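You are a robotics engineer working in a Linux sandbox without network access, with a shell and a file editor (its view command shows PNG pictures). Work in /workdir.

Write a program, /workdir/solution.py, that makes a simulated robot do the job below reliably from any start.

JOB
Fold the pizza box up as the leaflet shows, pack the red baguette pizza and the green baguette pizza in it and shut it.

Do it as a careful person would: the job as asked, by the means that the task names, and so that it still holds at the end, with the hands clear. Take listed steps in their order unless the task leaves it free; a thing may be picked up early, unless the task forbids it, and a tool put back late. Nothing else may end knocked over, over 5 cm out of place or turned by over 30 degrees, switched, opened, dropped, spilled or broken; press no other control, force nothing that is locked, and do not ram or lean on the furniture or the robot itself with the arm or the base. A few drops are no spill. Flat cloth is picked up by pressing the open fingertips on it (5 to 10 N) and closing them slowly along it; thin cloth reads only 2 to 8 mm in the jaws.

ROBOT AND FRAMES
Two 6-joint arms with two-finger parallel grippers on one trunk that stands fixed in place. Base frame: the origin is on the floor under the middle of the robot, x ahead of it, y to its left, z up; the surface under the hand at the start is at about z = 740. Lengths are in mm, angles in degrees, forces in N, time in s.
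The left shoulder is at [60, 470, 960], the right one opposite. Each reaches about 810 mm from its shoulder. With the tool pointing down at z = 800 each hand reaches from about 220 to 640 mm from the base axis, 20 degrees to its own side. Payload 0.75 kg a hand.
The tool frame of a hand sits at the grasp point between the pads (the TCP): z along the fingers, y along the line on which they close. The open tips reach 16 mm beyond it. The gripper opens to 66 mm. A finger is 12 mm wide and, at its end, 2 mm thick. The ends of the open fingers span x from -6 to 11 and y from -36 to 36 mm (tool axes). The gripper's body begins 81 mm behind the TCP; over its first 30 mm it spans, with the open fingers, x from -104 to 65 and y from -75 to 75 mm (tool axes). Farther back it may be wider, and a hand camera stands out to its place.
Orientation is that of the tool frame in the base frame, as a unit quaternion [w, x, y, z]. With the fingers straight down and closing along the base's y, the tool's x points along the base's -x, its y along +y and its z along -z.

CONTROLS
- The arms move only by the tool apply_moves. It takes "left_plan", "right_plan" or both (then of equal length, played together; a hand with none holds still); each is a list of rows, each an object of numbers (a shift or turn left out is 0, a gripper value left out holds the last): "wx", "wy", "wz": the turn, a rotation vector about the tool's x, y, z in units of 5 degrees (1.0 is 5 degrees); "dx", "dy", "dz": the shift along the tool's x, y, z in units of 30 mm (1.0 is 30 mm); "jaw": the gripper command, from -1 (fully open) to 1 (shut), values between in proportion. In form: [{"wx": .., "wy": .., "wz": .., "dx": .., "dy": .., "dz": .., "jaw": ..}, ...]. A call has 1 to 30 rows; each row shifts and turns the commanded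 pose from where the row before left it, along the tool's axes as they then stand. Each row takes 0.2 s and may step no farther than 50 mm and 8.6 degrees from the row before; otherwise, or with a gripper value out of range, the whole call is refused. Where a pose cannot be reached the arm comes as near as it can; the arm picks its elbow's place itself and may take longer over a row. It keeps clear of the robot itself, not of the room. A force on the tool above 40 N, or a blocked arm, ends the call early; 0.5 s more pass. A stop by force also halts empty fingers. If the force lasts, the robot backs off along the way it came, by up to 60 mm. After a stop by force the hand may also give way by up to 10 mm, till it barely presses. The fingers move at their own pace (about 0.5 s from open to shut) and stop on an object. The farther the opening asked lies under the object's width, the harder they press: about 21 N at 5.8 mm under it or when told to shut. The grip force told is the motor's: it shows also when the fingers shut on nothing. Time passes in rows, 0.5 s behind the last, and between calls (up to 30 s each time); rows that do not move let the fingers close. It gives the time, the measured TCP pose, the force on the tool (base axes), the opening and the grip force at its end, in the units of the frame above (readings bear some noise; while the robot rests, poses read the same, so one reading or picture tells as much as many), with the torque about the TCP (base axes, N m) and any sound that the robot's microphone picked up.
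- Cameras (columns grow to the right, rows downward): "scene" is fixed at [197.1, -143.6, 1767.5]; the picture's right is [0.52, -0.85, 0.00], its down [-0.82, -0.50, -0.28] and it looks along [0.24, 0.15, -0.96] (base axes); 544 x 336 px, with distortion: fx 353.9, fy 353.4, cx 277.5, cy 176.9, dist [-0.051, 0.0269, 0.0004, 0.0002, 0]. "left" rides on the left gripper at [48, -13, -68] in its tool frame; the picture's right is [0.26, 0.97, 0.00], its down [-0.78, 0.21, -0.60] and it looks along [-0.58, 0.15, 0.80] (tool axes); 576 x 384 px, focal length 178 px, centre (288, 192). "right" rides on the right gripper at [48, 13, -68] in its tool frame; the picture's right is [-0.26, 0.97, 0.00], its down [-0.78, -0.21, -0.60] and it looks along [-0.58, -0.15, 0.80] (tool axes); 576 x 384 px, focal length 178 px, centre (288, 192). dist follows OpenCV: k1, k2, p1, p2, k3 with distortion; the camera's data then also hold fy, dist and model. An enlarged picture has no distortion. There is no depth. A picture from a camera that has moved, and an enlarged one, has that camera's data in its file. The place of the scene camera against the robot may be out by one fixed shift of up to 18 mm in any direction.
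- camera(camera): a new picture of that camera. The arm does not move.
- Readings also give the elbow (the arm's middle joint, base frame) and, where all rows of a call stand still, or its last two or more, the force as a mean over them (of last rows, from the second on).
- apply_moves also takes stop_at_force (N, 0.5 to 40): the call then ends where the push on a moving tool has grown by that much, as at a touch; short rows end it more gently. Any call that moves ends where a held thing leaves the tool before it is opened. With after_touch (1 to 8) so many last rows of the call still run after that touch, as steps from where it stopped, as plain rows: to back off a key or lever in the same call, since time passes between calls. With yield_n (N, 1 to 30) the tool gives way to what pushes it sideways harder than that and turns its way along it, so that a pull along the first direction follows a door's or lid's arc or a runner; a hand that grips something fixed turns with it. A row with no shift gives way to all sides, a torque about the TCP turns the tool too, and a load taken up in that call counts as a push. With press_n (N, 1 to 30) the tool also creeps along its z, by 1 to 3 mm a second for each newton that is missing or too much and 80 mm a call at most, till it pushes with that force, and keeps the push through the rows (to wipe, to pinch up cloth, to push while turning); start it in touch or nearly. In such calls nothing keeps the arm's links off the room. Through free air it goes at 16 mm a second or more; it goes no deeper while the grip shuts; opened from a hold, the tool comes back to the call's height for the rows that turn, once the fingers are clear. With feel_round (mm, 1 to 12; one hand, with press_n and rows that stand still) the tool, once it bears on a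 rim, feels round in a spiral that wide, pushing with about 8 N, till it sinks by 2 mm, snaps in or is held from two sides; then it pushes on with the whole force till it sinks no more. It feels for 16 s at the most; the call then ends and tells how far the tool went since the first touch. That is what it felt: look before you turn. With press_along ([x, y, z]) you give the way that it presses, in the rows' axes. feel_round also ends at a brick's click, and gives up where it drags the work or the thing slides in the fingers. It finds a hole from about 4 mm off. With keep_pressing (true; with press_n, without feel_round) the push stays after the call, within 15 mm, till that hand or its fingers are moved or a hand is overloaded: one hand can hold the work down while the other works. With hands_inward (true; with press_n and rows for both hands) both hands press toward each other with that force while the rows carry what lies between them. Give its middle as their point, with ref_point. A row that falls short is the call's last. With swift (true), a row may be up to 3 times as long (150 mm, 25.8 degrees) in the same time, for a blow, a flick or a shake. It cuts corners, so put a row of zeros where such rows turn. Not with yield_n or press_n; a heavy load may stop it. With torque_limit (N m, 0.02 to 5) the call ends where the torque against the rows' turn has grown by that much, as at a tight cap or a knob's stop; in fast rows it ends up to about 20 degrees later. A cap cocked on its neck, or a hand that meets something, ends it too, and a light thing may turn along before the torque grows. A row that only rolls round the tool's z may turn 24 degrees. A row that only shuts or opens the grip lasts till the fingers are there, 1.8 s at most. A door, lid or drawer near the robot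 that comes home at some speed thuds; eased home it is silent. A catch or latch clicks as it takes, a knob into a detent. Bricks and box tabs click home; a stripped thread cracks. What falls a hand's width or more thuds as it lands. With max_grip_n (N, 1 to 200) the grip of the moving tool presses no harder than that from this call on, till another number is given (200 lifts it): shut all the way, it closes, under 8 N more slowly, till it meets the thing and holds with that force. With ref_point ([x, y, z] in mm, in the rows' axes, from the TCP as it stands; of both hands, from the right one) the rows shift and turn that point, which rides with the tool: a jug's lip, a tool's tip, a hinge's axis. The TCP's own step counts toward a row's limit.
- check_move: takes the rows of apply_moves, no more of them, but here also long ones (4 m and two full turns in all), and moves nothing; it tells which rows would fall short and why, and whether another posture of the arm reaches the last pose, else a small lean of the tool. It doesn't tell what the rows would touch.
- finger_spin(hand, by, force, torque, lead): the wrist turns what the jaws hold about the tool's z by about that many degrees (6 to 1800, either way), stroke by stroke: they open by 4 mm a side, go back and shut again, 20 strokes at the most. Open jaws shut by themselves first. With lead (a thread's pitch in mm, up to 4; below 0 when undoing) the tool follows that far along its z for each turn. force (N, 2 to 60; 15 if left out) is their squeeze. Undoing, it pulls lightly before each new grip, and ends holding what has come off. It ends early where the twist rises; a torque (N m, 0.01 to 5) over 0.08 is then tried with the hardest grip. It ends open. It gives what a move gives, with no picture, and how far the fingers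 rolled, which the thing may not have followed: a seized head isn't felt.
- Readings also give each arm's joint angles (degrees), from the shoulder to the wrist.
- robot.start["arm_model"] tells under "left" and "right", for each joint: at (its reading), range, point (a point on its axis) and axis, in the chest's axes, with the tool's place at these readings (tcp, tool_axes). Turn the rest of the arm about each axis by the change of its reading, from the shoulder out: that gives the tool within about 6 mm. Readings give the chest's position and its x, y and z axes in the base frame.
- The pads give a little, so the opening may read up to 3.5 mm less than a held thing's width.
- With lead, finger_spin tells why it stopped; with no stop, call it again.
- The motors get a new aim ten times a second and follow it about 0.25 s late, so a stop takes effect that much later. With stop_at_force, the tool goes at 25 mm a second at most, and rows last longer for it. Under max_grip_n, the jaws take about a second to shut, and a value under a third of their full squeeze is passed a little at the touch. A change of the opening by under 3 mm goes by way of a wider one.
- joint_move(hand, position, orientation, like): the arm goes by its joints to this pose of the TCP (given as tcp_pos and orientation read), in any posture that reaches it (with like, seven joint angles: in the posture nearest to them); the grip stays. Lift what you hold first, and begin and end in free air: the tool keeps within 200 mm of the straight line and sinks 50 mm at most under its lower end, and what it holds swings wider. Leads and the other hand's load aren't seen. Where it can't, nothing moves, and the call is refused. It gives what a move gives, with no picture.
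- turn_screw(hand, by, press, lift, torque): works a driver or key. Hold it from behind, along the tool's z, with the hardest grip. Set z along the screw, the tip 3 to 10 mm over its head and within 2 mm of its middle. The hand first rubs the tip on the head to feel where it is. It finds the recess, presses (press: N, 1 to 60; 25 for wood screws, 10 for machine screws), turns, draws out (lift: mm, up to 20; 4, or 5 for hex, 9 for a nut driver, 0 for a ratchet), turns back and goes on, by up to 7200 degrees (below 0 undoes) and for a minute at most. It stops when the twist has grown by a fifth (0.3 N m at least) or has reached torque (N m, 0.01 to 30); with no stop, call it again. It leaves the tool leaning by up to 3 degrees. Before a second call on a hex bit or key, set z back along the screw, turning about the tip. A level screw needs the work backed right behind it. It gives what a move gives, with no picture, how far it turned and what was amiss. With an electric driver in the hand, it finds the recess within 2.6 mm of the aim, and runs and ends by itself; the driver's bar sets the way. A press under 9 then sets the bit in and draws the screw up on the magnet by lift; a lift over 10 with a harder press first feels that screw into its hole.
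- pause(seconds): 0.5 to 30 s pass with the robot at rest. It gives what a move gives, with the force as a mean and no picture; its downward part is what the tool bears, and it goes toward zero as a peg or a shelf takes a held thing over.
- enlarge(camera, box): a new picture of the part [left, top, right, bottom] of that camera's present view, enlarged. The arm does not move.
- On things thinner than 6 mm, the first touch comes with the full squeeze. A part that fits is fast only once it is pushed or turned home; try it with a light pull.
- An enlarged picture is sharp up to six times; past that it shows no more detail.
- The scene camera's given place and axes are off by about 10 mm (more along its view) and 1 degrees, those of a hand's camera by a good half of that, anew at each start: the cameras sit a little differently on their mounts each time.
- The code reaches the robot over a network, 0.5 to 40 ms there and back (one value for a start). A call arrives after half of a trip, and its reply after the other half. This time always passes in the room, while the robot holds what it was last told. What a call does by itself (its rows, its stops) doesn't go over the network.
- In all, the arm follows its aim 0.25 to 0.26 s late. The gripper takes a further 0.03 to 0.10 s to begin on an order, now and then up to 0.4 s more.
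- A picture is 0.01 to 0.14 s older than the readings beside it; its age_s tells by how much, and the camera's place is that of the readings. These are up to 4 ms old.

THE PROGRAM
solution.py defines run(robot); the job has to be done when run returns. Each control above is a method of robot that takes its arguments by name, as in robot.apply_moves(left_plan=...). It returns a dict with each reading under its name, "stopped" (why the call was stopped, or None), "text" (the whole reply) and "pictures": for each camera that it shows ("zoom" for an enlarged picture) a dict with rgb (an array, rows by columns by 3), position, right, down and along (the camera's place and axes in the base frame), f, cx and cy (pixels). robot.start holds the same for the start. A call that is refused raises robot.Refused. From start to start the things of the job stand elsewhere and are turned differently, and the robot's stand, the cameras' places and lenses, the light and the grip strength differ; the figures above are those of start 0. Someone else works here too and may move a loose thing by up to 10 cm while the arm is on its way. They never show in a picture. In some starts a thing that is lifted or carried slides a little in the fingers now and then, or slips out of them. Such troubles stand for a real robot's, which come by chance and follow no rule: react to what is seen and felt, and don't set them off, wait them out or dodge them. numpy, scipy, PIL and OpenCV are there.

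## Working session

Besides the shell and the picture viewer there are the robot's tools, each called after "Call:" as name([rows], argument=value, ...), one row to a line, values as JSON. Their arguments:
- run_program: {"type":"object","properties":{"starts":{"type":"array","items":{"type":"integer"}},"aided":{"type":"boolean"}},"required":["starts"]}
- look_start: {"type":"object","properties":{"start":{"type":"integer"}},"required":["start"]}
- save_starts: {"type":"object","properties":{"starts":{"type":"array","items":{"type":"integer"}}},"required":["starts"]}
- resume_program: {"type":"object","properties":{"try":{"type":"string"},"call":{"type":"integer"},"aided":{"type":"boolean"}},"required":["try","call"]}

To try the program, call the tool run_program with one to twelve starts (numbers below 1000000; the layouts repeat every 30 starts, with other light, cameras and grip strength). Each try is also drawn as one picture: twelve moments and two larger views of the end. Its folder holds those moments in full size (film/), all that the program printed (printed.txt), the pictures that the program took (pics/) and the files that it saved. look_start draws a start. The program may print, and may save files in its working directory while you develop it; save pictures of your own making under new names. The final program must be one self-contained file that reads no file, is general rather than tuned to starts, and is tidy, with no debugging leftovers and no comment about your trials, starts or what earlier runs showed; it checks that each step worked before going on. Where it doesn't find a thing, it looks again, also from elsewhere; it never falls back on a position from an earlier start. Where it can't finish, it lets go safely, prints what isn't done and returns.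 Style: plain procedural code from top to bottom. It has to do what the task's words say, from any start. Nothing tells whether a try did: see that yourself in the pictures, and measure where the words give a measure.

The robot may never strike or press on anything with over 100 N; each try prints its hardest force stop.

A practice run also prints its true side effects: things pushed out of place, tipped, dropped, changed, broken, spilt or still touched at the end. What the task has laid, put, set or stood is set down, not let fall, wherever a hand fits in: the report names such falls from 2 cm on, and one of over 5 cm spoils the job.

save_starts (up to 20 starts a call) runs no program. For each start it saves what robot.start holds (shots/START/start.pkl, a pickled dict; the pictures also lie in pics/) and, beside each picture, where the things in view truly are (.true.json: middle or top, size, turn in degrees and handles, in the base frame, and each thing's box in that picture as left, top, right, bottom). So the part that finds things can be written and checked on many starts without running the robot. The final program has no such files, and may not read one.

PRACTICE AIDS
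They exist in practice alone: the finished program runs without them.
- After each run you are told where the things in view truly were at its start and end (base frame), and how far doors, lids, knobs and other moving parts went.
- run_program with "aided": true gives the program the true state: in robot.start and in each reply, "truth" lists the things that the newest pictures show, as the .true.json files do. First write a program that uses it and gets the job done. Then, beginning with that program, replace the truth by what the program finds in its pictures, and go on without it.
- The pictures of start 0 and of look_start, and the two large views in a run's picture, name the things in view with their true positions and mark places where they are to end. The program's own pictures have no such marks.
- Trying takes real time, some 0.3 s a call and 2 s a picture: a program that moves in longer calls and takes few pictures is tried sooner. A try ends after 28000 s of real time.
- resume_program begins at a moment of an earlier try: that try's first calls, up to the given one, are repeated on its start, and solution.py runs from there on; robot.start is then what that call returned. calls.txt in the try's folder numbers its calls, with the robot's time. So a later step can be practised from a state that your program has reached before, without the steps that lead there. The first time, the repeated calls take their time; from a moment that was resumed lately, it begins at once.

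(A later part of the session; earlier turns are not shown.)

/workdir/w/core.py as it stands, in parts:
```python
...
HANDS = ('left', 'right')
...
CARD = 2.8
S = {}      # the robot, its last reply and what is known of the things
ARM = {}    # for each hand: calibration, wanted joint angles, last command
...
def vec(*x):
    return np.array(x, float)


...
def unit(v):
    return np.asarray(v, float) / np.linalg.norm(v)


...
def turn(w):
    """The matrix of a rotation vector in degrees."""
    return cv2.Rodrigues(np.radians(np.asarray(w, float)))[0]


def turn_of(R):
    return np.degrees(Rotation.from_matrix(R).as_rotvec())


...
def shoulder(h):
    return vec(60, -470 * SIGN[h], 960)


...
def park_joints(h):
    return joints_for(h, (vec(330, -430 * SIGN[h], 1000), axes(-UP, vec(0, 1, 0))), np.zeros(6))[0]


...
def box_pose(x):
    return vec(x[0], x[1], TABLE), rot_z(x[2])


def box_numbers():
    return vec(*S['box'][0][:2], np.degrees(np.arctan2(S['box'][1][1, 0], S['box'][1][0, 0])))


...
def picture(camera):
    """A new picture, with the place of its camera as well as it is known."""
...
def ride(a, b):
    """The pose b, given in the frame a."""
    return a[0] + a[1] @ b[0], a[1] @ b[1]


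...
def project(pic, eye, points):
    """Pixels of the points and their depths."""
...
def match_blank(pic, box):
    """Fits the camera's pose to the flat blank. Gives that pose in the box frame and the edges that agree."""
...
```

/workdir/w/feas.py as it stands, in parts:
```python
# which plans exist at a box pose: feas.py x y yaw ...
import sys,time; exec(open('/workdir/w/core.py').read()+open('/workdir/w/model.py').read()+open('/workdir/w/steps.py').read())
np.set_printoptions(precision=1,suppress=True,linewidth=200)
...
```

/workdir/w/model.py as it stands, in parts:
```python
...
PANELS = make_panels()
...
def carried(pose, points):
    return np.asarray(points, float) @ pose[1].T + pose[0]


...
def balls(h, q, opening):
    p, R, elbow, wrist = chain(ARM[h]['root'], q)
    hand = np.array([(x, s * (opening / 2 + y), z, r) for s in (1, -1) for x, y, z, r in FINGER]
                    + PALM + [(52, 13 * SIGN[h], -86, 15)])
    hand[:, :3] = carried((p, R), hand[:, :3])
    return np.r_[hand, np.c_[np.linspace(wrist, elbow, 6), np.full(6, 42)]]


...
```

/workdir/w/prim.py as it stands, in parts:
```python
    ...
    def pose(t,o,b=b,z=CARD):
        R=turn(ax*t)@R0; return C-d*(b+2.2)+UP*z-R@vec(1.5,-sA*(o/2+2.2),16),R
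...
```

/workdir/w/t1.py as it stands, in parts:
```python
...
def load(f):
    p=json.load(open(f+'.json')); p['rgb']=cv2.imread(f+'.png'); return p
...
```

View /workdir/w/t.png

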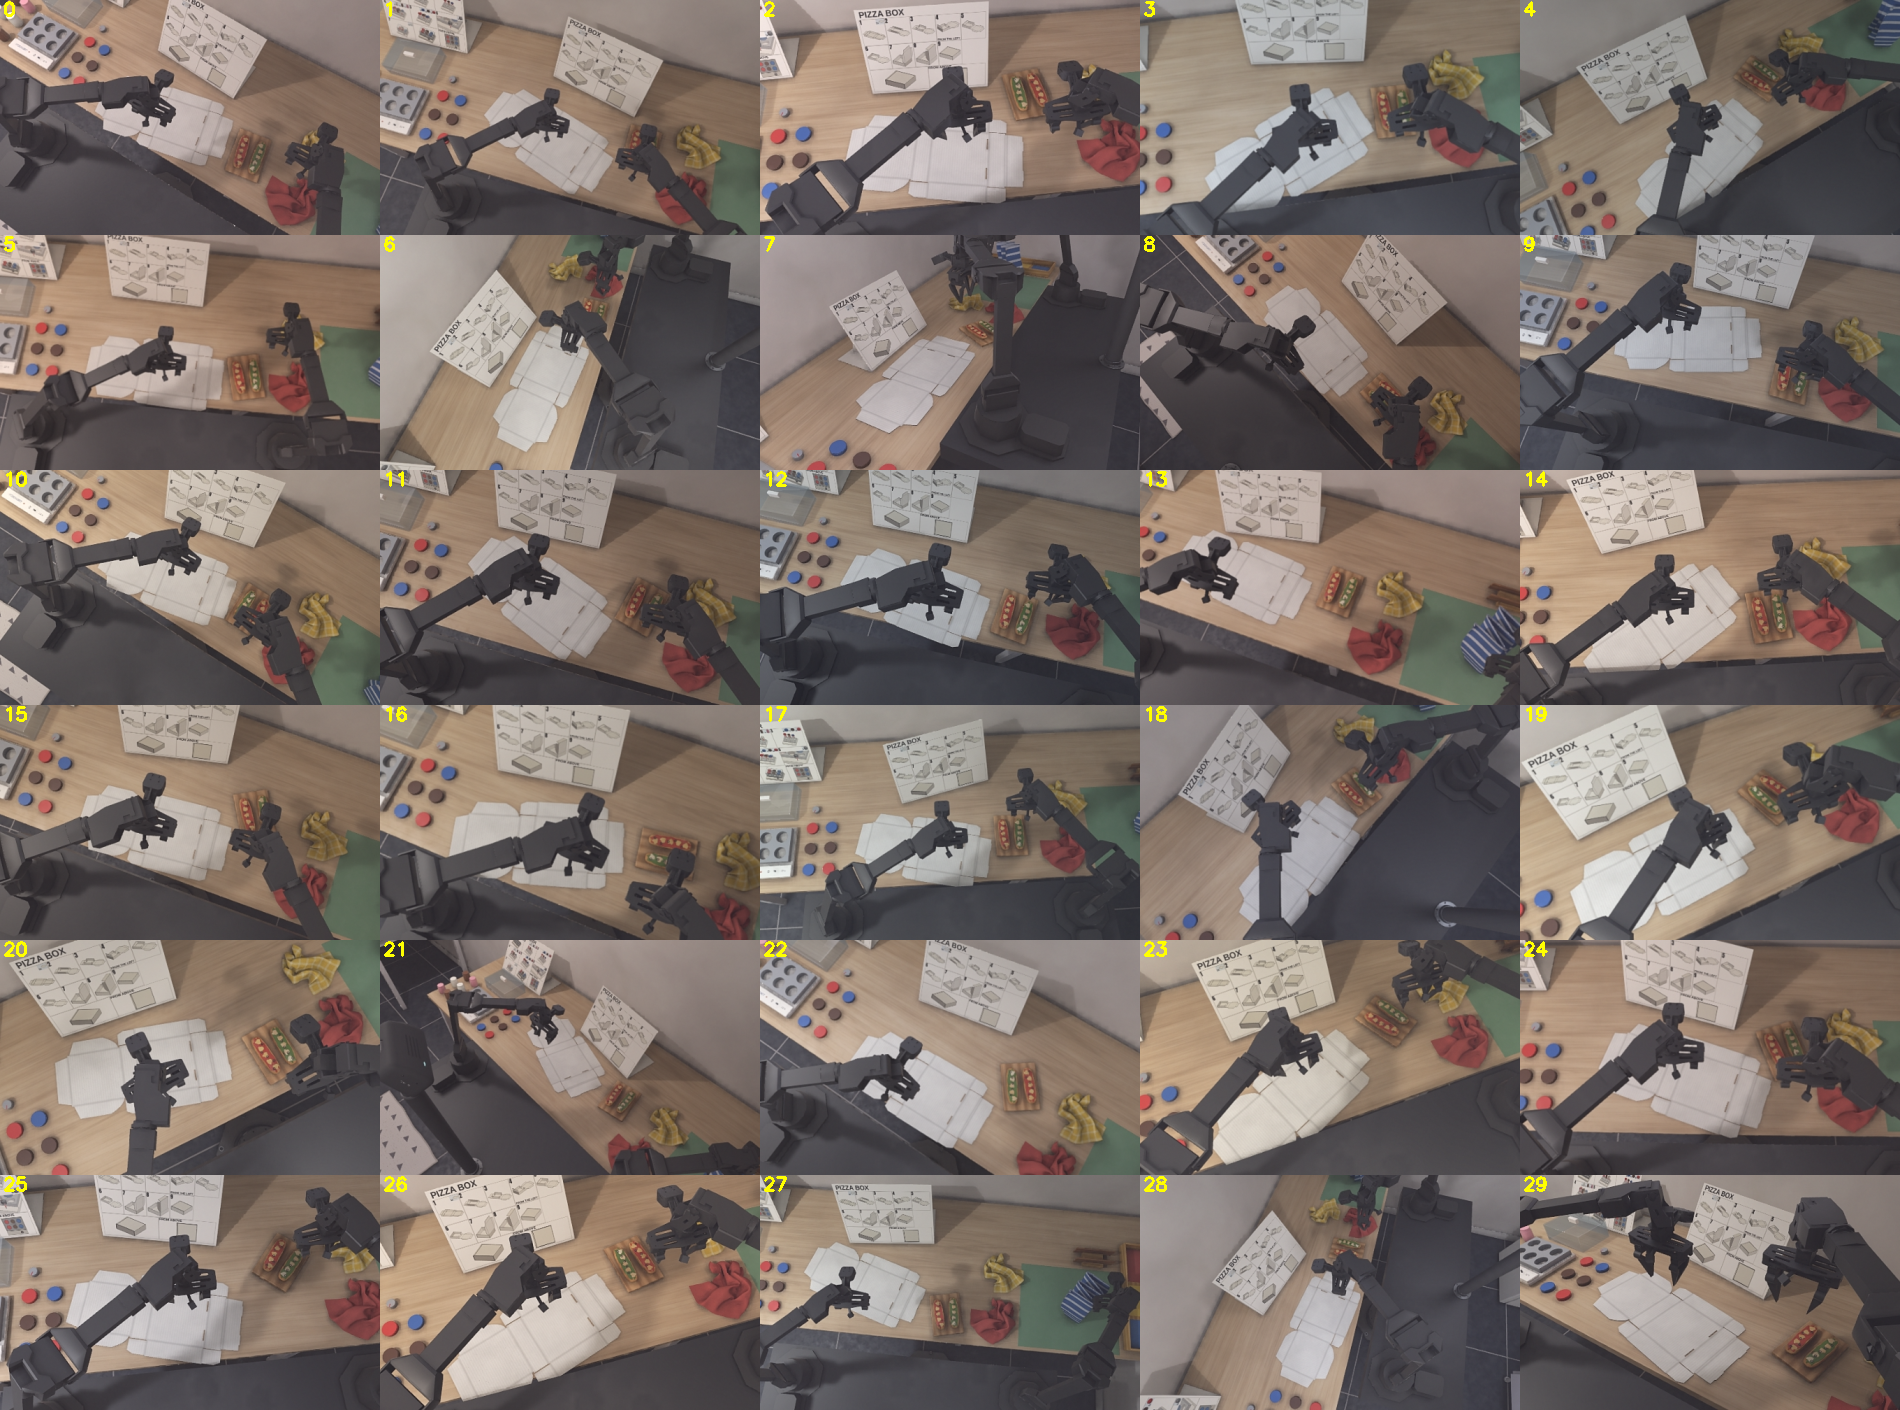

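```bash
cd /workdir; cp w/core.py w/core_v1.py.txt; cp w/steps.py w/steps_v1.py.txt; cp w/model.py w/model_v1.py.txt
cat > w/sight.py <<'E'


# ---------------------------------------------------------------- seeing the box

def make_slab(name):
    """A panel's bounding planes, whether each is pale (cut edges are brown), and points and directions on its edges."""
    outline = np.array(PANELS[name][3], float)
    creases = [(PANELS[n][1], PANELS[n][2]) for n in PANELS if name in (n, PANELS[n][0]) and n != 'base']
    planes, pale, edges = [(0, 0, 1, CARD), (0, 0, -1, 0)], [True, True], []
    hull = cv2.convexHull(np.float32(outline))[:, 0].astype(float)
    for a, b in zip(hull, np.roll(hull, -1, 0)):
        normal = unit(vec(b[1] - a[1], a[0] - b[0]))
        planes.append((*normal, 0, normal @ a))
        pale.append(any(abs(((a + b) / 2 - point) @ out) < 1 for point, out in creases))
    for a, b in zip(outline, np.roll(outline, -1, 0)):
        n = int(np.linalg.norm(b - a) / 7 + 0.5)
        edges += [(*(a + (b - a) * (k + 0.5) / n), z, *unit(b - a), 0) for k in range(n) for z in (0, CARD)]
    return np.array(planes, float), np.array(pale), np.array(edges)


SLABS = {name: make_slab(name) for name in PANELS}


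def all_poses(box, fold):
    poses = {'base': box}
    for name, (parent, point, out, _) in list(PANELS.items())[1:]:
        R, point = turn(vec(out[1], -out[0], 0) * fold[name]), vec(*point, CARD / 2)
        poses[name] = ride(poses[parent], (point - R @ point, R))
    return poses


def pale_along(eye, rays, poses):
    """Which rays first meet a face of the card."""
    nearest, found = np.full(len(rays), np.inf), np.zeros(len(rays), bool)
    for name, (planes, pale, _) in SLABS.items():
        normals = planes[:, :3] @ poses[name][1].T
        slope = normals @ rays.T + 1e-9
        t = (planes[:, 3] - normals @ (eye - poses[name][0]))[:, None] / slope
        entries = np.where(slope < 0, t, 0)
        entry = entries.max(0)
        hit = (entry < np.where(slope > 0, t, np.inf).min(0)) & (entry < nearest)
        nearest[hit], found[hit] = entry[hit], pale[entries[:, hit].argmax(0)]
    return found


def hidden(eye, points, body):
    """Which points lie behind the balls."""
    rays, centres = points - eye, body[:, :3] - eye
    rays /= np.linalg.norm(rays, axis=1)[:, None]
    return ((centres ** 2).sum(1) - (rays @ centres.T) ** 2 < (body[:, 3] + 12) ** 2).any(1)


def borders(pic, box, fold):
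    """Where the picture should step from pale card to something else: panels, flat points, pixels, directions."""
    poses, eye = all_poses(box, fold), pic['eye']
    panel = np.concatenate([np.full(len(SLABS[n][2]), k) for k, n in enumerate(PANELS)])
    flat = np.concatenate([SLABS[n][2][:, :3] for n in PANELS])
    points = np.concatenate([carried(poses[n], SLABS[n][2][:, :3]) for n in PANELS])
    ways = np.concatenate([SLABS[n][2][:, 3:] @ poses[n][1].T for n in PANELS])
    rays = points - eye[0]
    aside = np.cross(rays, ways)
    length = np.linalg.norm(aside, axis=1) / np.linalg.norm(rays, axis=1)
    aside /= (length[:, None] + 1e-9) * pic['f']
    before, behind = pale_along(eye[0], np.r_[rays - 0.1 * aside, rays + 0.1 * aside], poses).reshape(2, -1)
    aside[behind] *= -1
    k = np.flatnonzero((before != behind) & (length > 0.35))
    before, behind = pale_along(eye[0], np.r_[rays[k] - 1.2 * aside[k], rays[k] + 1.2 * aside[k]], poses).reshape(2, -1)
    k = k[before & ~behind & ~hidden(eye[0], points[k], pic['body'])]
    uv = project(pic, eye, points[k])[0]
    across = project(pic, eye, points[k] + aside[k])[0] - uv
    inside = (uv > 4).all(1) & (uv < vec(*pic['white'].shape[::-1]) - 5).all(1)
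    return panel[k][inside], flat[k][inside], uv[inside], (across / np.linalg.norm(across, axis=1)[:, None])[inside]


def steps_at(pic, uv, across, radius):
    """How far off the nearest fall in whiteness lies from each pixel, and how clear it is (0 to 1)."""
    s = np.arange(-radius - 1.5, radius + 1.51, 0.5)
    grid = np.float32(uv[:, None] + s[None, :, None] * across[:, None])
    if not len(uv):
        return np.zeros(0), np.zeros(0)
    white = cv2.remap(pic['white'], grid[..., 0], grid[..., 1], cv2.INTER_LINEAR, borderMode=cv2.BORDER_REPLICATE)
    fall, s, k = white[:, :-4] - white[:, 4:], s[2:-2], np.arange(len(uv))
    peak = (fall[:, 1:-1] >= fall[:, :-2]) & (fall[:, 1:-1] > fall[:, 2:])
    i = (np.minimum(fall[:, 1:-1], 0.25) * peak * (1 - 0.5 * np.abs(s[1:-1]) / radius)).argmax(1) + 1
    a, b, c = fall[k, i - 1], fall[k, i], fall[k, i + 1]
    off = s[i] + np.clip(0.25 * (a - c) / np.minimum(a - 2 * b + c, -1e-6), -0.5, 0.5)
    return off, np.clip(b / 0.12 - 0.4, 0, 1) * peak[k, i - 1]


def support(pic, box, fold, within=1.2):
    """For each expected border point, its panel and how well the picture bears it out (0 to 1)."""
    panel, _, uv, across = borders(pic, box, fold)
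    off, clear = steps_at(pic, uv, across, 2 * within)
    return panel, clear * np.exp(-(off / within) ** 2)


def merit(pic, box, fold, within=1.2):
    return (support(pic, box, fold, within)[1] - 0.3).sum()


def fit_box(pic, box, fold, doubt, radii):
    """Draws the box's place and folds to the borders in the picture. Doubt tells how far each fold may be out."""
    free = [name for name in doubt if doubt[name] > 0]
    first, spread = np.r_[numbers_of(box), [fold[n] for n in free]], vec(30, 30, 8, *[doubt[n] for n in free])
    state = lambda x: (box_pose(x[:3]), {**fold, **dict(zip(free, x[3:]))})
    x = first
    for radius in radii:
        panel, flat, uv, across = borders(pic, *state(x))
        off, clear = steps_at(pic, uv, across, radius)

        def errors(x):
            p, R = (np.array(part)[panel] for part in zip(*all_poses(*state(x)).values()))
            pixels = project(pic, pic['eye'], p + np.einsum('nij,nj->ni', R, flat))[0]
            return ((pixels - uv) * across).sum(1) - off

        slopes = np.array([errors(x + 0.01 * d) - errors(x) for d in np.eye(len(x))]).T / 0.01
        step = np.zeros(len(x))
        for scale in np.geomspace(radius, radius / 4, 4):
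            weight = clear / (1 + ((slopes @ step - off) / scale) ** 2) / (2 * scale) ** 2
            step = np.linalg.solve(slopes.T * weight @ slopes + np.diag(spread ** -2), slopes.T @ (weight * off) - (x - first) / spread ** 2)
        x = x + step
    return state(x)
E
python3 - <<'E'
import re
s=open('/workdir/w/core.py').read()
s=s.replace('''def box_numbers():
    return vec(*S['box'][0][:2], np.degrees(np.arctan2(S['box'][1][1, 0], S['box'][1][0, 0])))
''','''def numbers_of(pose):
    return vec(*pose[0][:2], np.degrees(np.arctan2(pose[1][1, 0], pose[1][0, 0])))


def box_numbers():
    return numbers_of(S['box'])
''')
open('/workdir/w/core.py','w').write(s)
E
cat > w/v1.py <<'E'
import pickle,time,sys
exec(open('/workdir/w/core.py').read()+open('/workdir/w/model.py').read()+open('/workdir/w/sight.py').read())
np.set_printoptions(precision=1,suppress=True,linewidth=200)
for h in HANDS: ARM[h]=dict(root=shoulder(h),q=np.zeros(6))
def develop(pic):
    pic=dict(pic); sm=cv2.GaussianBlur(pic['rgb'].astype(np.float32),(0,0),0.7); pic['smooth']=sm
    w=np.median(sm[sm[...,2]>=np.percentile(sm[...,2],96)],0); c=sm/w
    pic['white']=np.float32(c[...,2]-2*np.maximum(c[...,0]-c[...,2],0))
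    u,_,vt=np.linalg.svd(np.array([pic['right'],pic['down'],pic['along']],float).T); pic['eye']=vec(*pic['position']),u@vt
    pic['body']=np.concatenate([balls(h,park_joints(h),66) for h in HANDS])
    return pic
def draw(pic,box,fold,k=2):
    panel,flat,uv,ac=borders(pic,box,fold); sup=support(pic,box,fold)[1]
    im=cv2.resize(pic['rgb'][...,::-1],None,fx=k,fy=k,interpolation=cv2.INTER_CUBIC)
    for p,s in zip(uv,sup): cv2.circle(im,tuple(int(((v+.5)*k-.5)*16) for v in p),20,(0,int(255*s),int(255*(1-s))),-1,cv2.LINE_AA,4)
    return im
SH=dict(zip(['near side','far side','near front ear','far front ear','near back ear','far back ear','front wall','wall top','inner wall','back wall','lid','near wing','far wing','flap'],'ns fs nfe ffe nbe fbe F T I B lid nw fw flap'.split()))
if __name__=='__main__':
    d=pickle.load(open('w/data22.pkl','rb'))
    p0=develop(d[0]['pic']); B0=box_pose((379.42,92.844,1.066)); eye,m=match_blank(p0,B0); eye=ride(B0,eye); print(len(m[0]),eye[0]-p0['eye'][0],turn_of(eye[1]@p0['eye'][1].T))
    ims=[]
    for i,o in enumerate(d):
        if i in (1,2,3,5,6,7,9,12,13,14,15): continue
        pic=develop(o['pic']); pic['eye']=eye; t=time.time()
        box=box_pose(o['box']+(-2.6,-3.2,-.5)); fold=o['fold']
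        doubt={n:(4 if abs(a)>1 else 0.5) for n,a in fold.items()}
        b,f=fit_box(pic,box,fold,doubt,(6,4,2.5,2))
        panel,sup=support(pic,b,f)
        print(i,numbers_of(b)-numbers_of(box),len(sup),'%.2f'%sup.mean(),' '.join(f'{SH[n]}{fold[n]:.0f}{f[n]-fold[n]:+.0f}' for n in f if abs(f[n]-fold[n])>1.5),'| low',[SH.get(n,n) for k,n in enumerate(PANELS) if (panel==k).sum()>4 and sup[panel==k].mean()<.55],'%.2f'%(time.time()-t))
        if i in (18,30,54,70,78,79): ims.append(draw(pic,b,f)[20:660,100:1040])
    cv2.imwrite('w/t.png',np.vstack([np.hstack(ims[i:i+2]) for i in (0,2,4)]))
E
python3 w/v1.py
```

```text
250 [-7.7  8.  -4.8] [ 0.5 -0.7 -0.2]
0 [ 0.   0.  -0.5] 419 0.96  | low [] 0.10
4 [ 0.   0.  -0.5] 419 0.96  | low [] 0.09
8 [ 0.   0.  -0.5] 419 0.96  | low [] 0.09
10 [ 0.   0.  -0.5] 419 0.96  | low [] 0.10
11 [ 0.   0.  -0.5] 419 0.96  | low [] 0.10
16 [ 0.   0.  -0.5] 419 0.96  | low [] 0.10
17 [ 0.4  0.5 -0.2] 436 0.96  | low [] 0.10
18 [0.  0.4 0.3] 415 0.94  | low [] 0.10
19 [0.2 0.5 0.3] 421 0.94  | low [] 0.08
20 [-0.1  0.5 -0. ] 374 0.96  | low [] 0.12
21 [ 0.9  0.1 -0.5] 341 0.96  | low [] 0.21
22 [ 0.3 -0.4  0.3] 290 0.95  | low [] 0.13
23 [ 0.7 -0.7 -0.1] 270 0.95  | low [] 0.15
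24 [ 0.3 -0.3 -0. ] 278 0.96  | low [] 0.21
25 [ 0.9 -0.4  0.2] 258 0.95  | low [] 0.09
26 [0.8 0.3 0.3] 296 0.95  | low [] 0.17
27 [0.8 0.3 0.3] 322 0.94  | low [] 0.20
28 [0.8 0.4 0.3] 313 0.92  | low [] 0.14
29 [0.3 0.1 0.4] 334 0.88  | low [] 0.24
30 [0.3 0.3 0.3] 341 0.88  | low [] 0.11
31 [ 0.7 -0.3 -0.2] 319 0.89  | low [] 0.26
32 [ 0.2 -0.6  0. ] 324 0.88  | low [] 0.09
33 [0.5 0.5 0.1] 336 0.88  | low [] 0.09
34 [0.7 0.  0.2] 322 0.89 I6-2 | low [] 0.10
35 [ 0.4 -0.2  0.4] 307 0.89 I18-2 | low [] 0.10
36 [0.9 0.6 0.4] 312 0.88  | low [] 0.10
37 [ 1.1  0.7 -0.3] 310 0.89  | low [] 0.10
38 [1.1 0.8 0.1] 308 0.88  | low [] 0.07
39 [ 0.   0.6 -0.1] 341 0.90  | low [] 0.07
40 [-0.2  0.6 -0.1] 301 0.88  | low [] 0.08
41 [ 0.4 -0.  -0.3] 281 0.90  | low [] 0.07
42 [ 0.9 -0.1 -0.1] 330 0.88 I5-2 | low [] 0.09
43 [0.5 0.  0.3] 318 0.89 I5-2 | low [] 0.09
44 [ 0.2  0.1 -0. ] 310 0.89 I18-2 | low [] 0.10
45 [ 0.6  0.8 -0.5] 317 0.88  | low [] 0.10
46 [ 0.4  0.1 -0.1] 312 0.89  | low [] 0.10
47 [ 0.3  0.7 -0.2] 282 0.89  | low ['F'] 0.10
48 [ 0.4 -0.1 -0.3] 331 0.88  | low [] 0.10
49 [0.6 0.6 0.3] 311 0.88 I7-2 | low [] 0.10
50 [ 0.5 -0.1 -0.4] 303 0.88 I11-2 | low [] 0.09
51 [0.9 0.2 0.3] 333 0.89 I14-2 | low [] 0.10
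52 [ 0.5  0.1 -0.3] 335 0.88 I18-2 | low [] 0.09
53 [0.7 0.3 0. ] 334 0.89 I18-2 | low [] 0.09
54 [ 0.1  0.4 -0.1] 279 0.89  | low ['F'] 0.09
55 [0.3 0.1 0.2] 305 0.89 F52+3 | low [] 0.09
56 [ 0.7  1.5 -0. ] 264 0.79 nbe96+2 fbe96+2 | low ['F'] 0.08
57 [-0.1  1.3  0.3] 318 0.69 nbe96+2 fbe96+2 | low ['F', 'ns'] 0.09
58 [ 0.6  1.1 -0.4] 316 0.70 nbe96+2 | low ['F', 'ns', 'nbe'] 0.09
59 [ 0.1  1.4 -0.5] 345 0.71 nbe96+2 fbe96+2 | low ['F', 'ns', 'nbe'] 0.09
60 [-0.   0.7  0.1] 318 0.78 nbe96+2 fbe96+2 | low ['F'] 0.09
61 [0.1 0.9 0.1] 315 0.77 nbe96+2 fbe96+2 | low ['F'] 0.09
62 [0.4 0.8 0.2] 314 0.80 nbe96+2 fbe96+2 | low ['F'] 0.09
63 [ 0.4  1.8 -0.1] 309 0.80 nbe95+3 fbe96+2 | low ['nbe'] 0.08
64 [0.4 1.1 0.2] 308 0.79 nbe95+3 fbe96+2 | low ['F'] 0.08
65 [ 0.7  1.7 -0.6] 293 0.79 nbe95+3 fbe96+2 | low ['F'] 0.08
66 [ 0.5  1.2 -0.1] 294 0.78 nbe95+3 fbe96+2 | low ['F'] 0.08
67 [-0.2  2.7 -0.2] 313 0.84 nbe95+4 fbe96+3 | low ['nbe'] 0.08
68 [ 0.1  2.  -0.3] 289 0.83 nbe95+3 fbe96+2 flap10-2 | low ['nbe'] 0.08
69 [ 0.5  2.1 -0.1] 280 0.84 nbe95+3 fbe96+2 flap34+3 | low ['nbe'] 0.08
70 [ 0.   1.3 -0.3] 288 0.82 nbe95+2 fbe96+2 flap62+3 | low ['nbe'] 0.13
71 [-1.  -1.1  0.2] 299 0.85  | low [] 0.08
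72 [-0.5 -0.8  0.1] 302 0.85  | low [] 0.09
73 [-0.3  2.  -0.2] 279 0.87 nbe95+2 fbe95+3 B38+2 | low [] 0.09
74 [-1.1  0.1 -0.5] 192 0.83 fs89+2 | low [] 0.08
75 [-0.6  2.1 -0.6] 169 0.80 fs90+3 B90+2 | low [] 0.08
76 [-0.5  2.  -0.2] 299 0.87 nbe95+2 fbe95+3 B38+2 | low [] 0.08
77 [-0.   1.  -0.2] 279 0.86 nbe95+2 fbe95+3 B38+2 fw83+2 | low [] 0.08
78 [-0.1  1.8 -0.2] 302 0.79 nbe95+2 fbe95+3 B38+2 fw83+2 | low ['lid', 'nbe'] 0.08
79 [ 0.1  2.5 -0.6] 167 0.81 fs90+3 B89+2 | low [] 0.08
```

View /workdir/w/t.png

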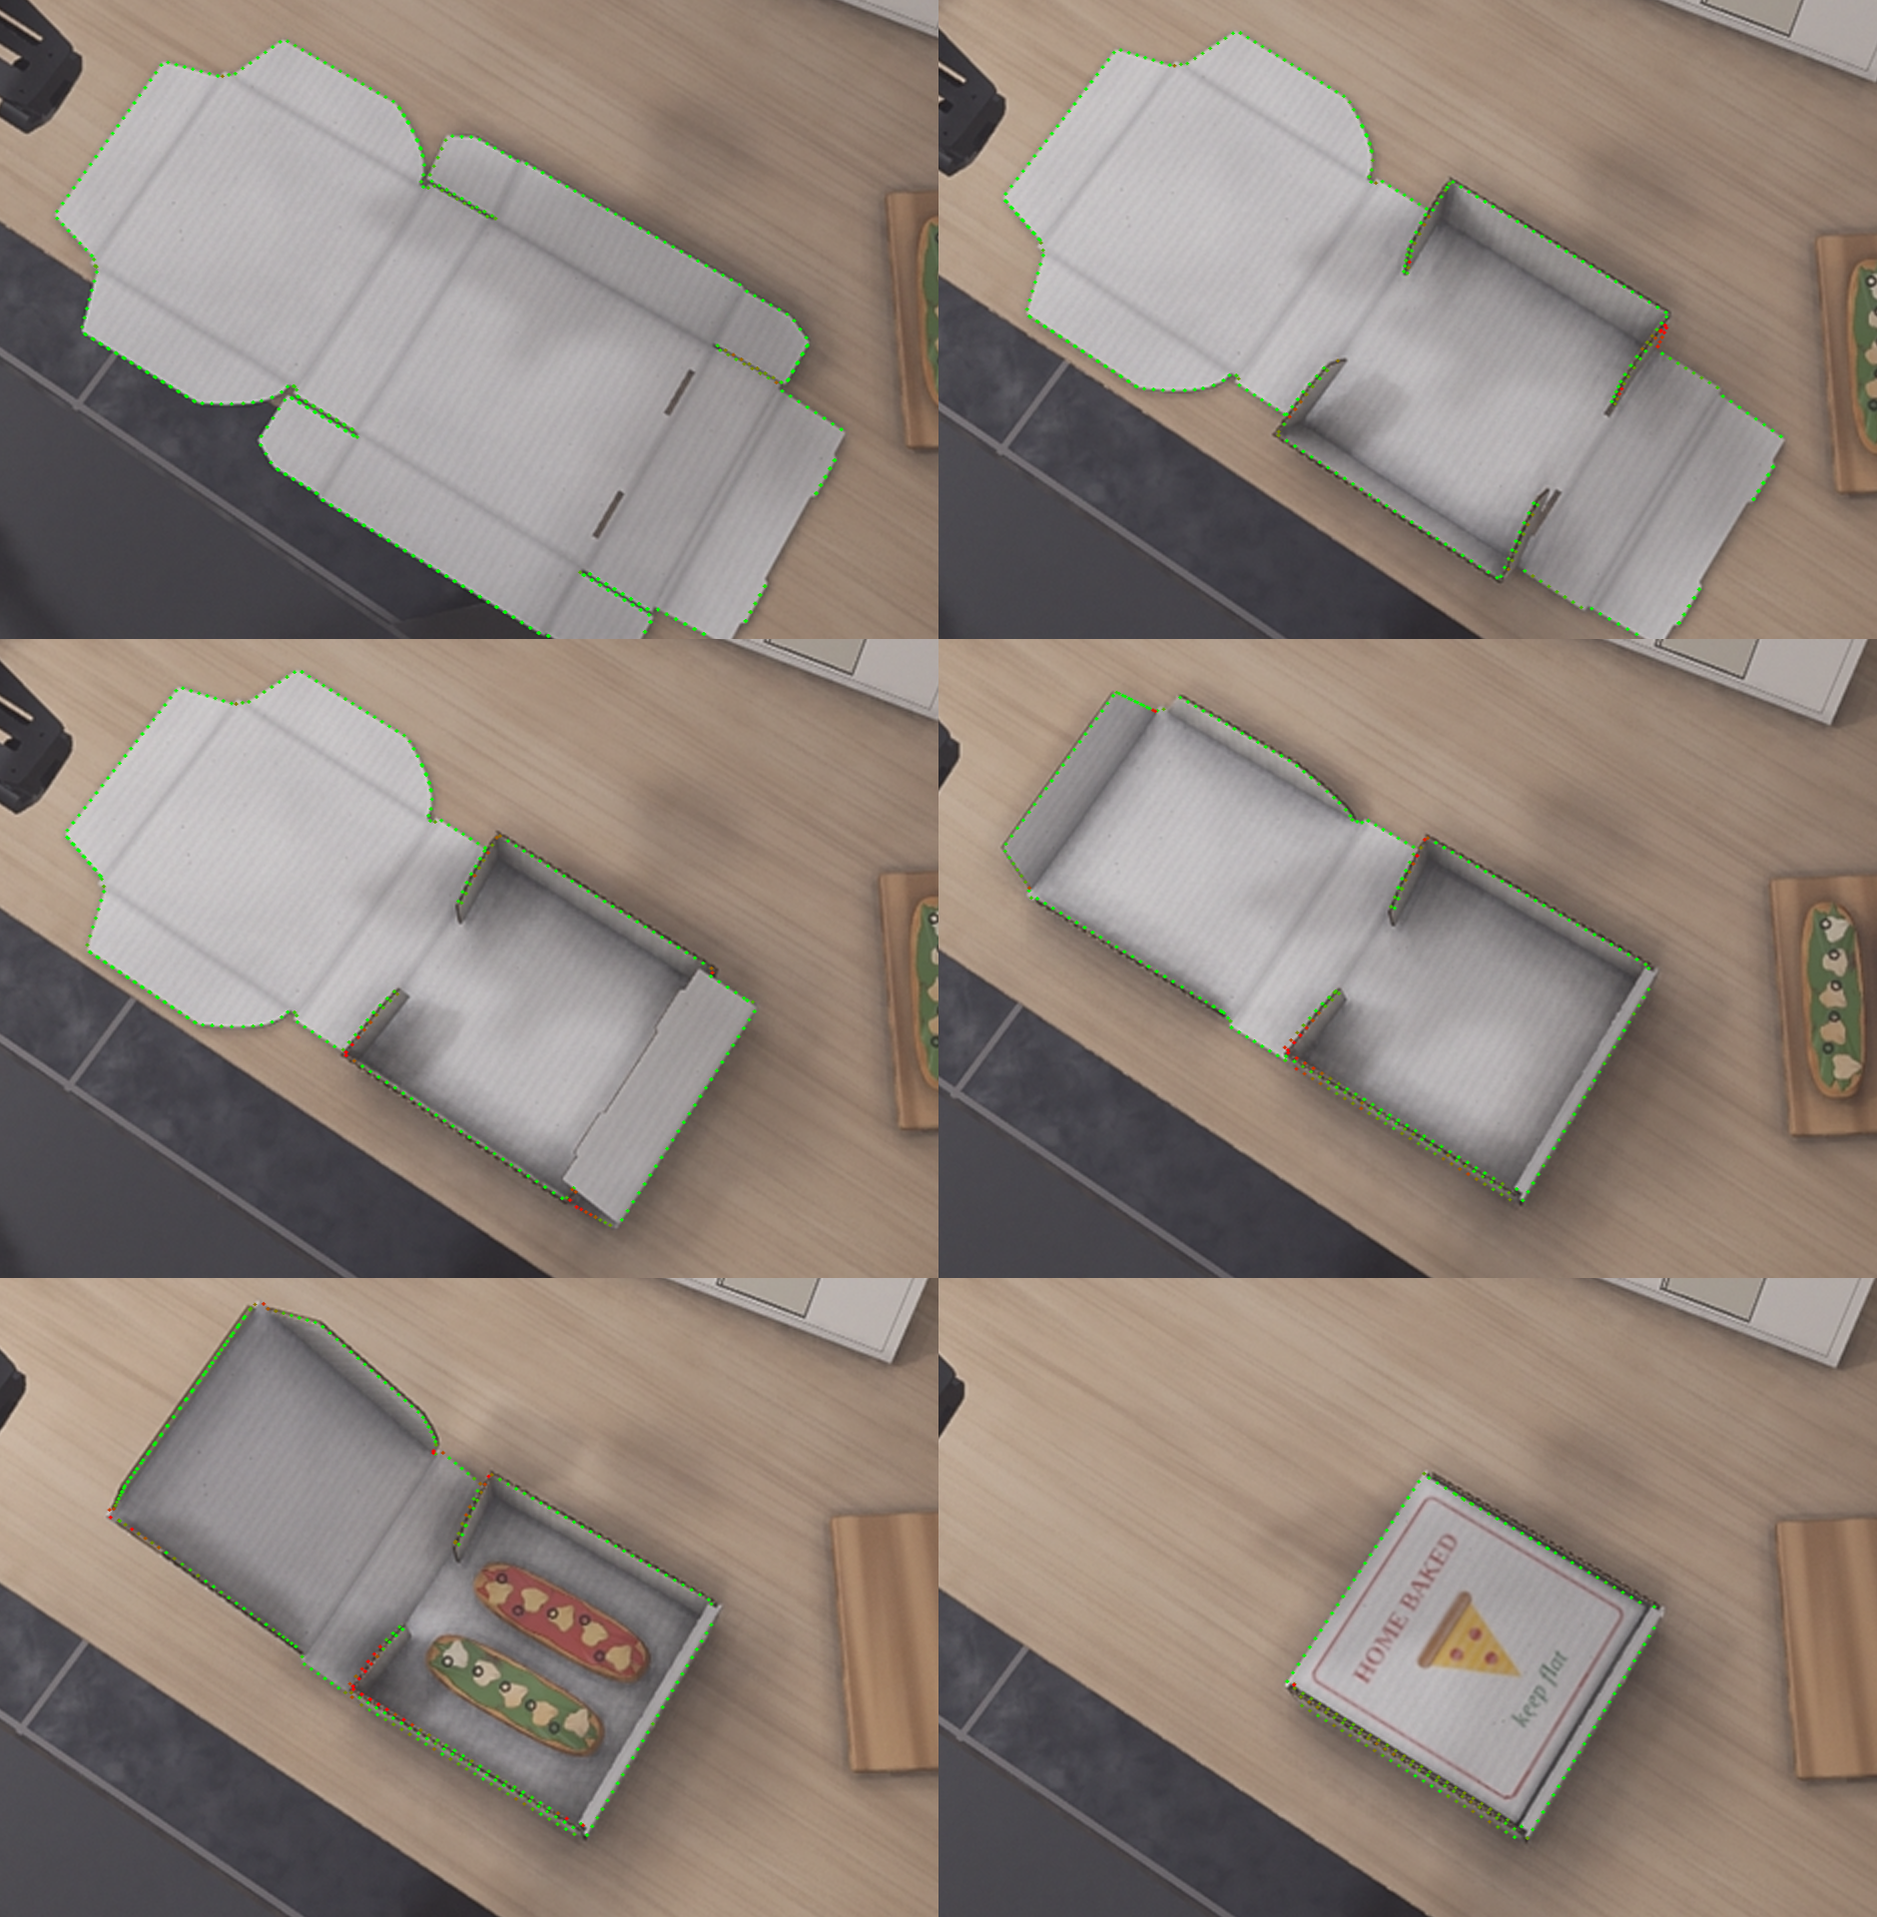

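```bash
cd /workdir; python3 - <<'E'
s=open('w/sight.py').read()
a=s.index('def make_slab'); b=s.index('SLABS =')
s=s[:a]+'''def make_slab(name):
    """A panel's bounding planes, its two faces first, and points and directions along its edges."""
    outline, planes, edges = np.array(PANELS[name][3], float), [(0, 0, 1, CARD), (0, 0, -1, 0)], []
    hull = cv2.convexHull(np.float32(outline))[:, 0].astype(float)
    for a, b in zip(hull, np.roll(hull, -1, 0)):
        normal = unit(vec(b[1] - a[1], a[0] - b[0]))
        planes.append((*normal, 0, normal @ a))
    for a, b in zip(outline, np.roll(outline, -1, 0)):
        n = int(np.linalg.norm(b - a) / 7 + 0.5)
        edges += [(*(a + (b - a) * (k + 0.5) / n), z, *unit(b - a), 0) for k in range(n) for z in (0, CARD)]
    return np.array(planes, float), np.array(edges)


'''+s[b:]
s=s.replace('(planes, pale, _) in','(planes, _) in').replace('pale[entries[:, hit].argmax(0)]','entries[:, hit].argmax(0) < 2').replace('SLABS[n][2]','SLABS[n][1]')
open('w/sight.py','w').write(s)
E
python3 w/v1.py | awk 'NR%3==0 || NR>44'
```

```text
4 [ 0.   0.  -0.5] 418 0.96  | low [] 0.09
11 [ 0.   0.  -0.5] 418 0.96  | low [] 0.09
18 [0.  0.4 0.3] 416 0.94  | low [] 0.16
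21 [ 0.9  0.1 -0.5] 341 0.96  | low [] 0.12
24 [ 0.3 -0.3 -0. ] 279 0.95  | low [] 0.09
27 [0.8 0.3 0.3] 323 0.94  | low [] 0.10
30 [0.3 0.3 0.3] 341 0.88  | low [] 0.09
33 [0.5 0.5 0.1] 336 0.88  | low [] 0.09
36 [0.9 0.6 0.4] 312 0.88  | low [] 0.09
39 [ 0.   0.6 -0.1] 341 0.90  | low [] 0.10
42 [ 0.9 -0.1 -0.1] 330 0.88 I5-2 | low [] 0.08
45 [ 0.6  0.8 -0.5] 317 0.88  | low [] 0.08
48 [ 0.4 -0.1 -0.3] 331 0.88  | low [] 0.09
51 [0.9 0.2 0.3] 332 0.89 I14-2 | low [] 0.10
54 [ 0.1  0.4 -0.1] 281 0.89  | low ['F'] 0.09
55 [0.3 0.1 0.2] 306 0.89 F52+3 | low [] 0.09
56 [ 0.8  1.6 -0. ] 312 0.71 nbe96+2 fbe96+2 | low ['F', 'T', 'I'] 0.09
57 [-0.   1.3  0.3] 377 0.63 nbe96+2 fbe96+2 | low ['F', 'I', 'ns'] 0.09
58 [ 0.5  1.2 -0.4] 316 0.70 nbe96+2 | low ['F', 'ns', 'nbe'] 0.09
59 [ 0.1  1.4 -0.5] 345 0.71 nbe96+2 fbe96+2 | low ['F', 'ns', 'nbe'] 0.09
60 [-0.   0.7  0.1] 318 0.78 nbe96+2 fbe96+2 | low ['F'] 0.09
61 [0.1 0.9 0.1] 315 0.77 nbe96+2 fbe96+2 | low ['F'] 0.09
62 [0.4 0.9 0.2] 317 0.79 nbe96+2 fbe96+2 | low ['F'] 0.09
63 [ 0.4  1.8 -0.1] 311 0.80 nbe95+3 fbe96+2 | low ['nbe'] 0.09
64 [0.4 1.1 0.2] 309 0.79 nbe95+3 fbe96+2 | low ['F'] 0.09
65 [ 0.7  1.7 -0.6] 293 0.79 nbe95+3 fbe96+2 | low ['F'] 0.11
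66 [ 0.5  1.1 -0.1] 293 0.78 nbe95+3 fbe96+2 | low ['F'] 0.19
67 [-0.2  2.7 -0.2] 312 0.84 nbe95+4 fbe96+3 | low ['nbe'] 0.18
68 [ 0.1  2.  -0.3] 289 0.83 nbe95+3 fbe96+2 flap10-2 | low ['nbe'] 0.17
69 [ 0.6  2.2 -0.1] 280 0.84 nbe95+3 fbe96+2 flap34+3 | low ['nbe'] 0.15
70 [ 0.1  1.3 -0.3] 287 0.82 nbe95+2 fbe96+2 flap62+3 | low ['nbe'] 0.10
71 [-1.  -1.2  0.2] 321 0.86  | low [] 0.17
72 [-0.5 -0.9  0.1] 300 0.85  | low [] 0.23
73 [-0.3  2.  -0.2] 300 0.88 nbe95+2 fbe95+3 | low [] 0.22
74 [-0.6  1.6 -0.5] 190 0.86 flap12+2 | low [] 0.11
75 [-0.7 -0.3 -0.7] 143 0.74 fs90+3 | low ['F'] 0.09
76 [-0.5  2.  -0.2] 300 0.87 nbe95+2 fbe95+3 | low [] 0.09
77 [-0.   1.1 -0.2] 300 0.86 nbe95+2 fbe95+3 B38+2 fw83+2 | low [] 0.09
78 [-0.1  1.8 -0.2] 277 0.78 nbe95+2 fbe95+3 B38+2 fw83+2 | low ['lid', 'nbe'] 0.09
79 [ 0.1  2.5 -0.6] 252 0.72 fs90+3 | low ['T'] 0.09
```

```bash
cd /workdir; cat > /tmp/v2.py <<'E'
__name__='x'
exec(open('/workdir/w/v1.py').read())
d=pickle.load(open('w/data22.pkl','rb'))
p0=develop(d[0]['pic']); B0=box_pose((379.42,92.844,1.066)); eye,m=match_blank(p0,B0); eye=ride(B0,eye)
ims=[]
for i in (33,67,73,79):
    o=d[i]; pic=develop(o['pic']); pic['eye']=eye
    box=box_pose(o['box']+(-2.1,-2.9,-.5)); fold=o['fold']
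    panel,flat,uv,ac=borders(pic,box,fold); off,cl=steps_at(pic,uv,ac,3)
    py=project(pic,eye,np.array([box[0],box[0]+(0,1,0)]))[0]; py=py[1]-py[0]; sc=np.linalg.norm(py)
    for k,n in enumerate(PANELS):
        for sg in (1,-1):
            m=(panel==k)&(sg*(ac@py)/sc>.8)&(cl>.5)
            if m.sum()>2: print(i,n,sg,m.sum(),'dy %.1f'%np.median(sg*off[m]/sc))
    im=draw(pic,box,fold,5); c=project(pic,eye,box[0][None])[0][0]*5
    ims.append(im[int(c[1])-480:int(c[1])+480,int(c[0])-480:int(c[0])+480])
cv2.imwrite('w/t.png',np.hstack([cv2.resize(x,(960,960)) for x in (ims[1],ims[3])]))
E
python3 /tmp/v2.py
```

```text
33 inner wall -1 20 dy -0.2
33 flap 1 20 dy 0.7
33 near wing 1 7 dy 0.2
33 near front ear 1 6 dy -1.1
33 near front ear -1 8 dy 0.0
33 near back ear 1 3 dy -1.1
33 near back ear -1 9 dy -0.2
33 far wing 1 7 dy 1.0
33 far wing -1 3 dy 1.2
33 far front ear 1 7 dy -0.3
33 far front ear -1 7 dy 0.8
33 far back ear 1 6 dy 0.2
33 far back ear -1 7 dy 1.0
67 front wall -1 26 dy 3.0
67 back wall 1 3 dy 1.2
67 flap 1 20 dy 0.4
67 near back ear 1 6 dy -1.3
67 near back ear -1 9 dy -0.2
67 far back ear 1 6 dy -0.3
67 far back ear -1 7 dy 0.3
73 front wall -1 26 dy 2.1
73 flap 1 27 dy -1.0
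73 near back ear 1 8 dy -0.1
73 near back ear -1 9 dy 0.8
73 far back ear 1 10 dy -0.8
73 far back ear -1 7 dy 0.1
79 front wall -1 26 dy 2.3
79 lid 1 25 dy 1.4
```

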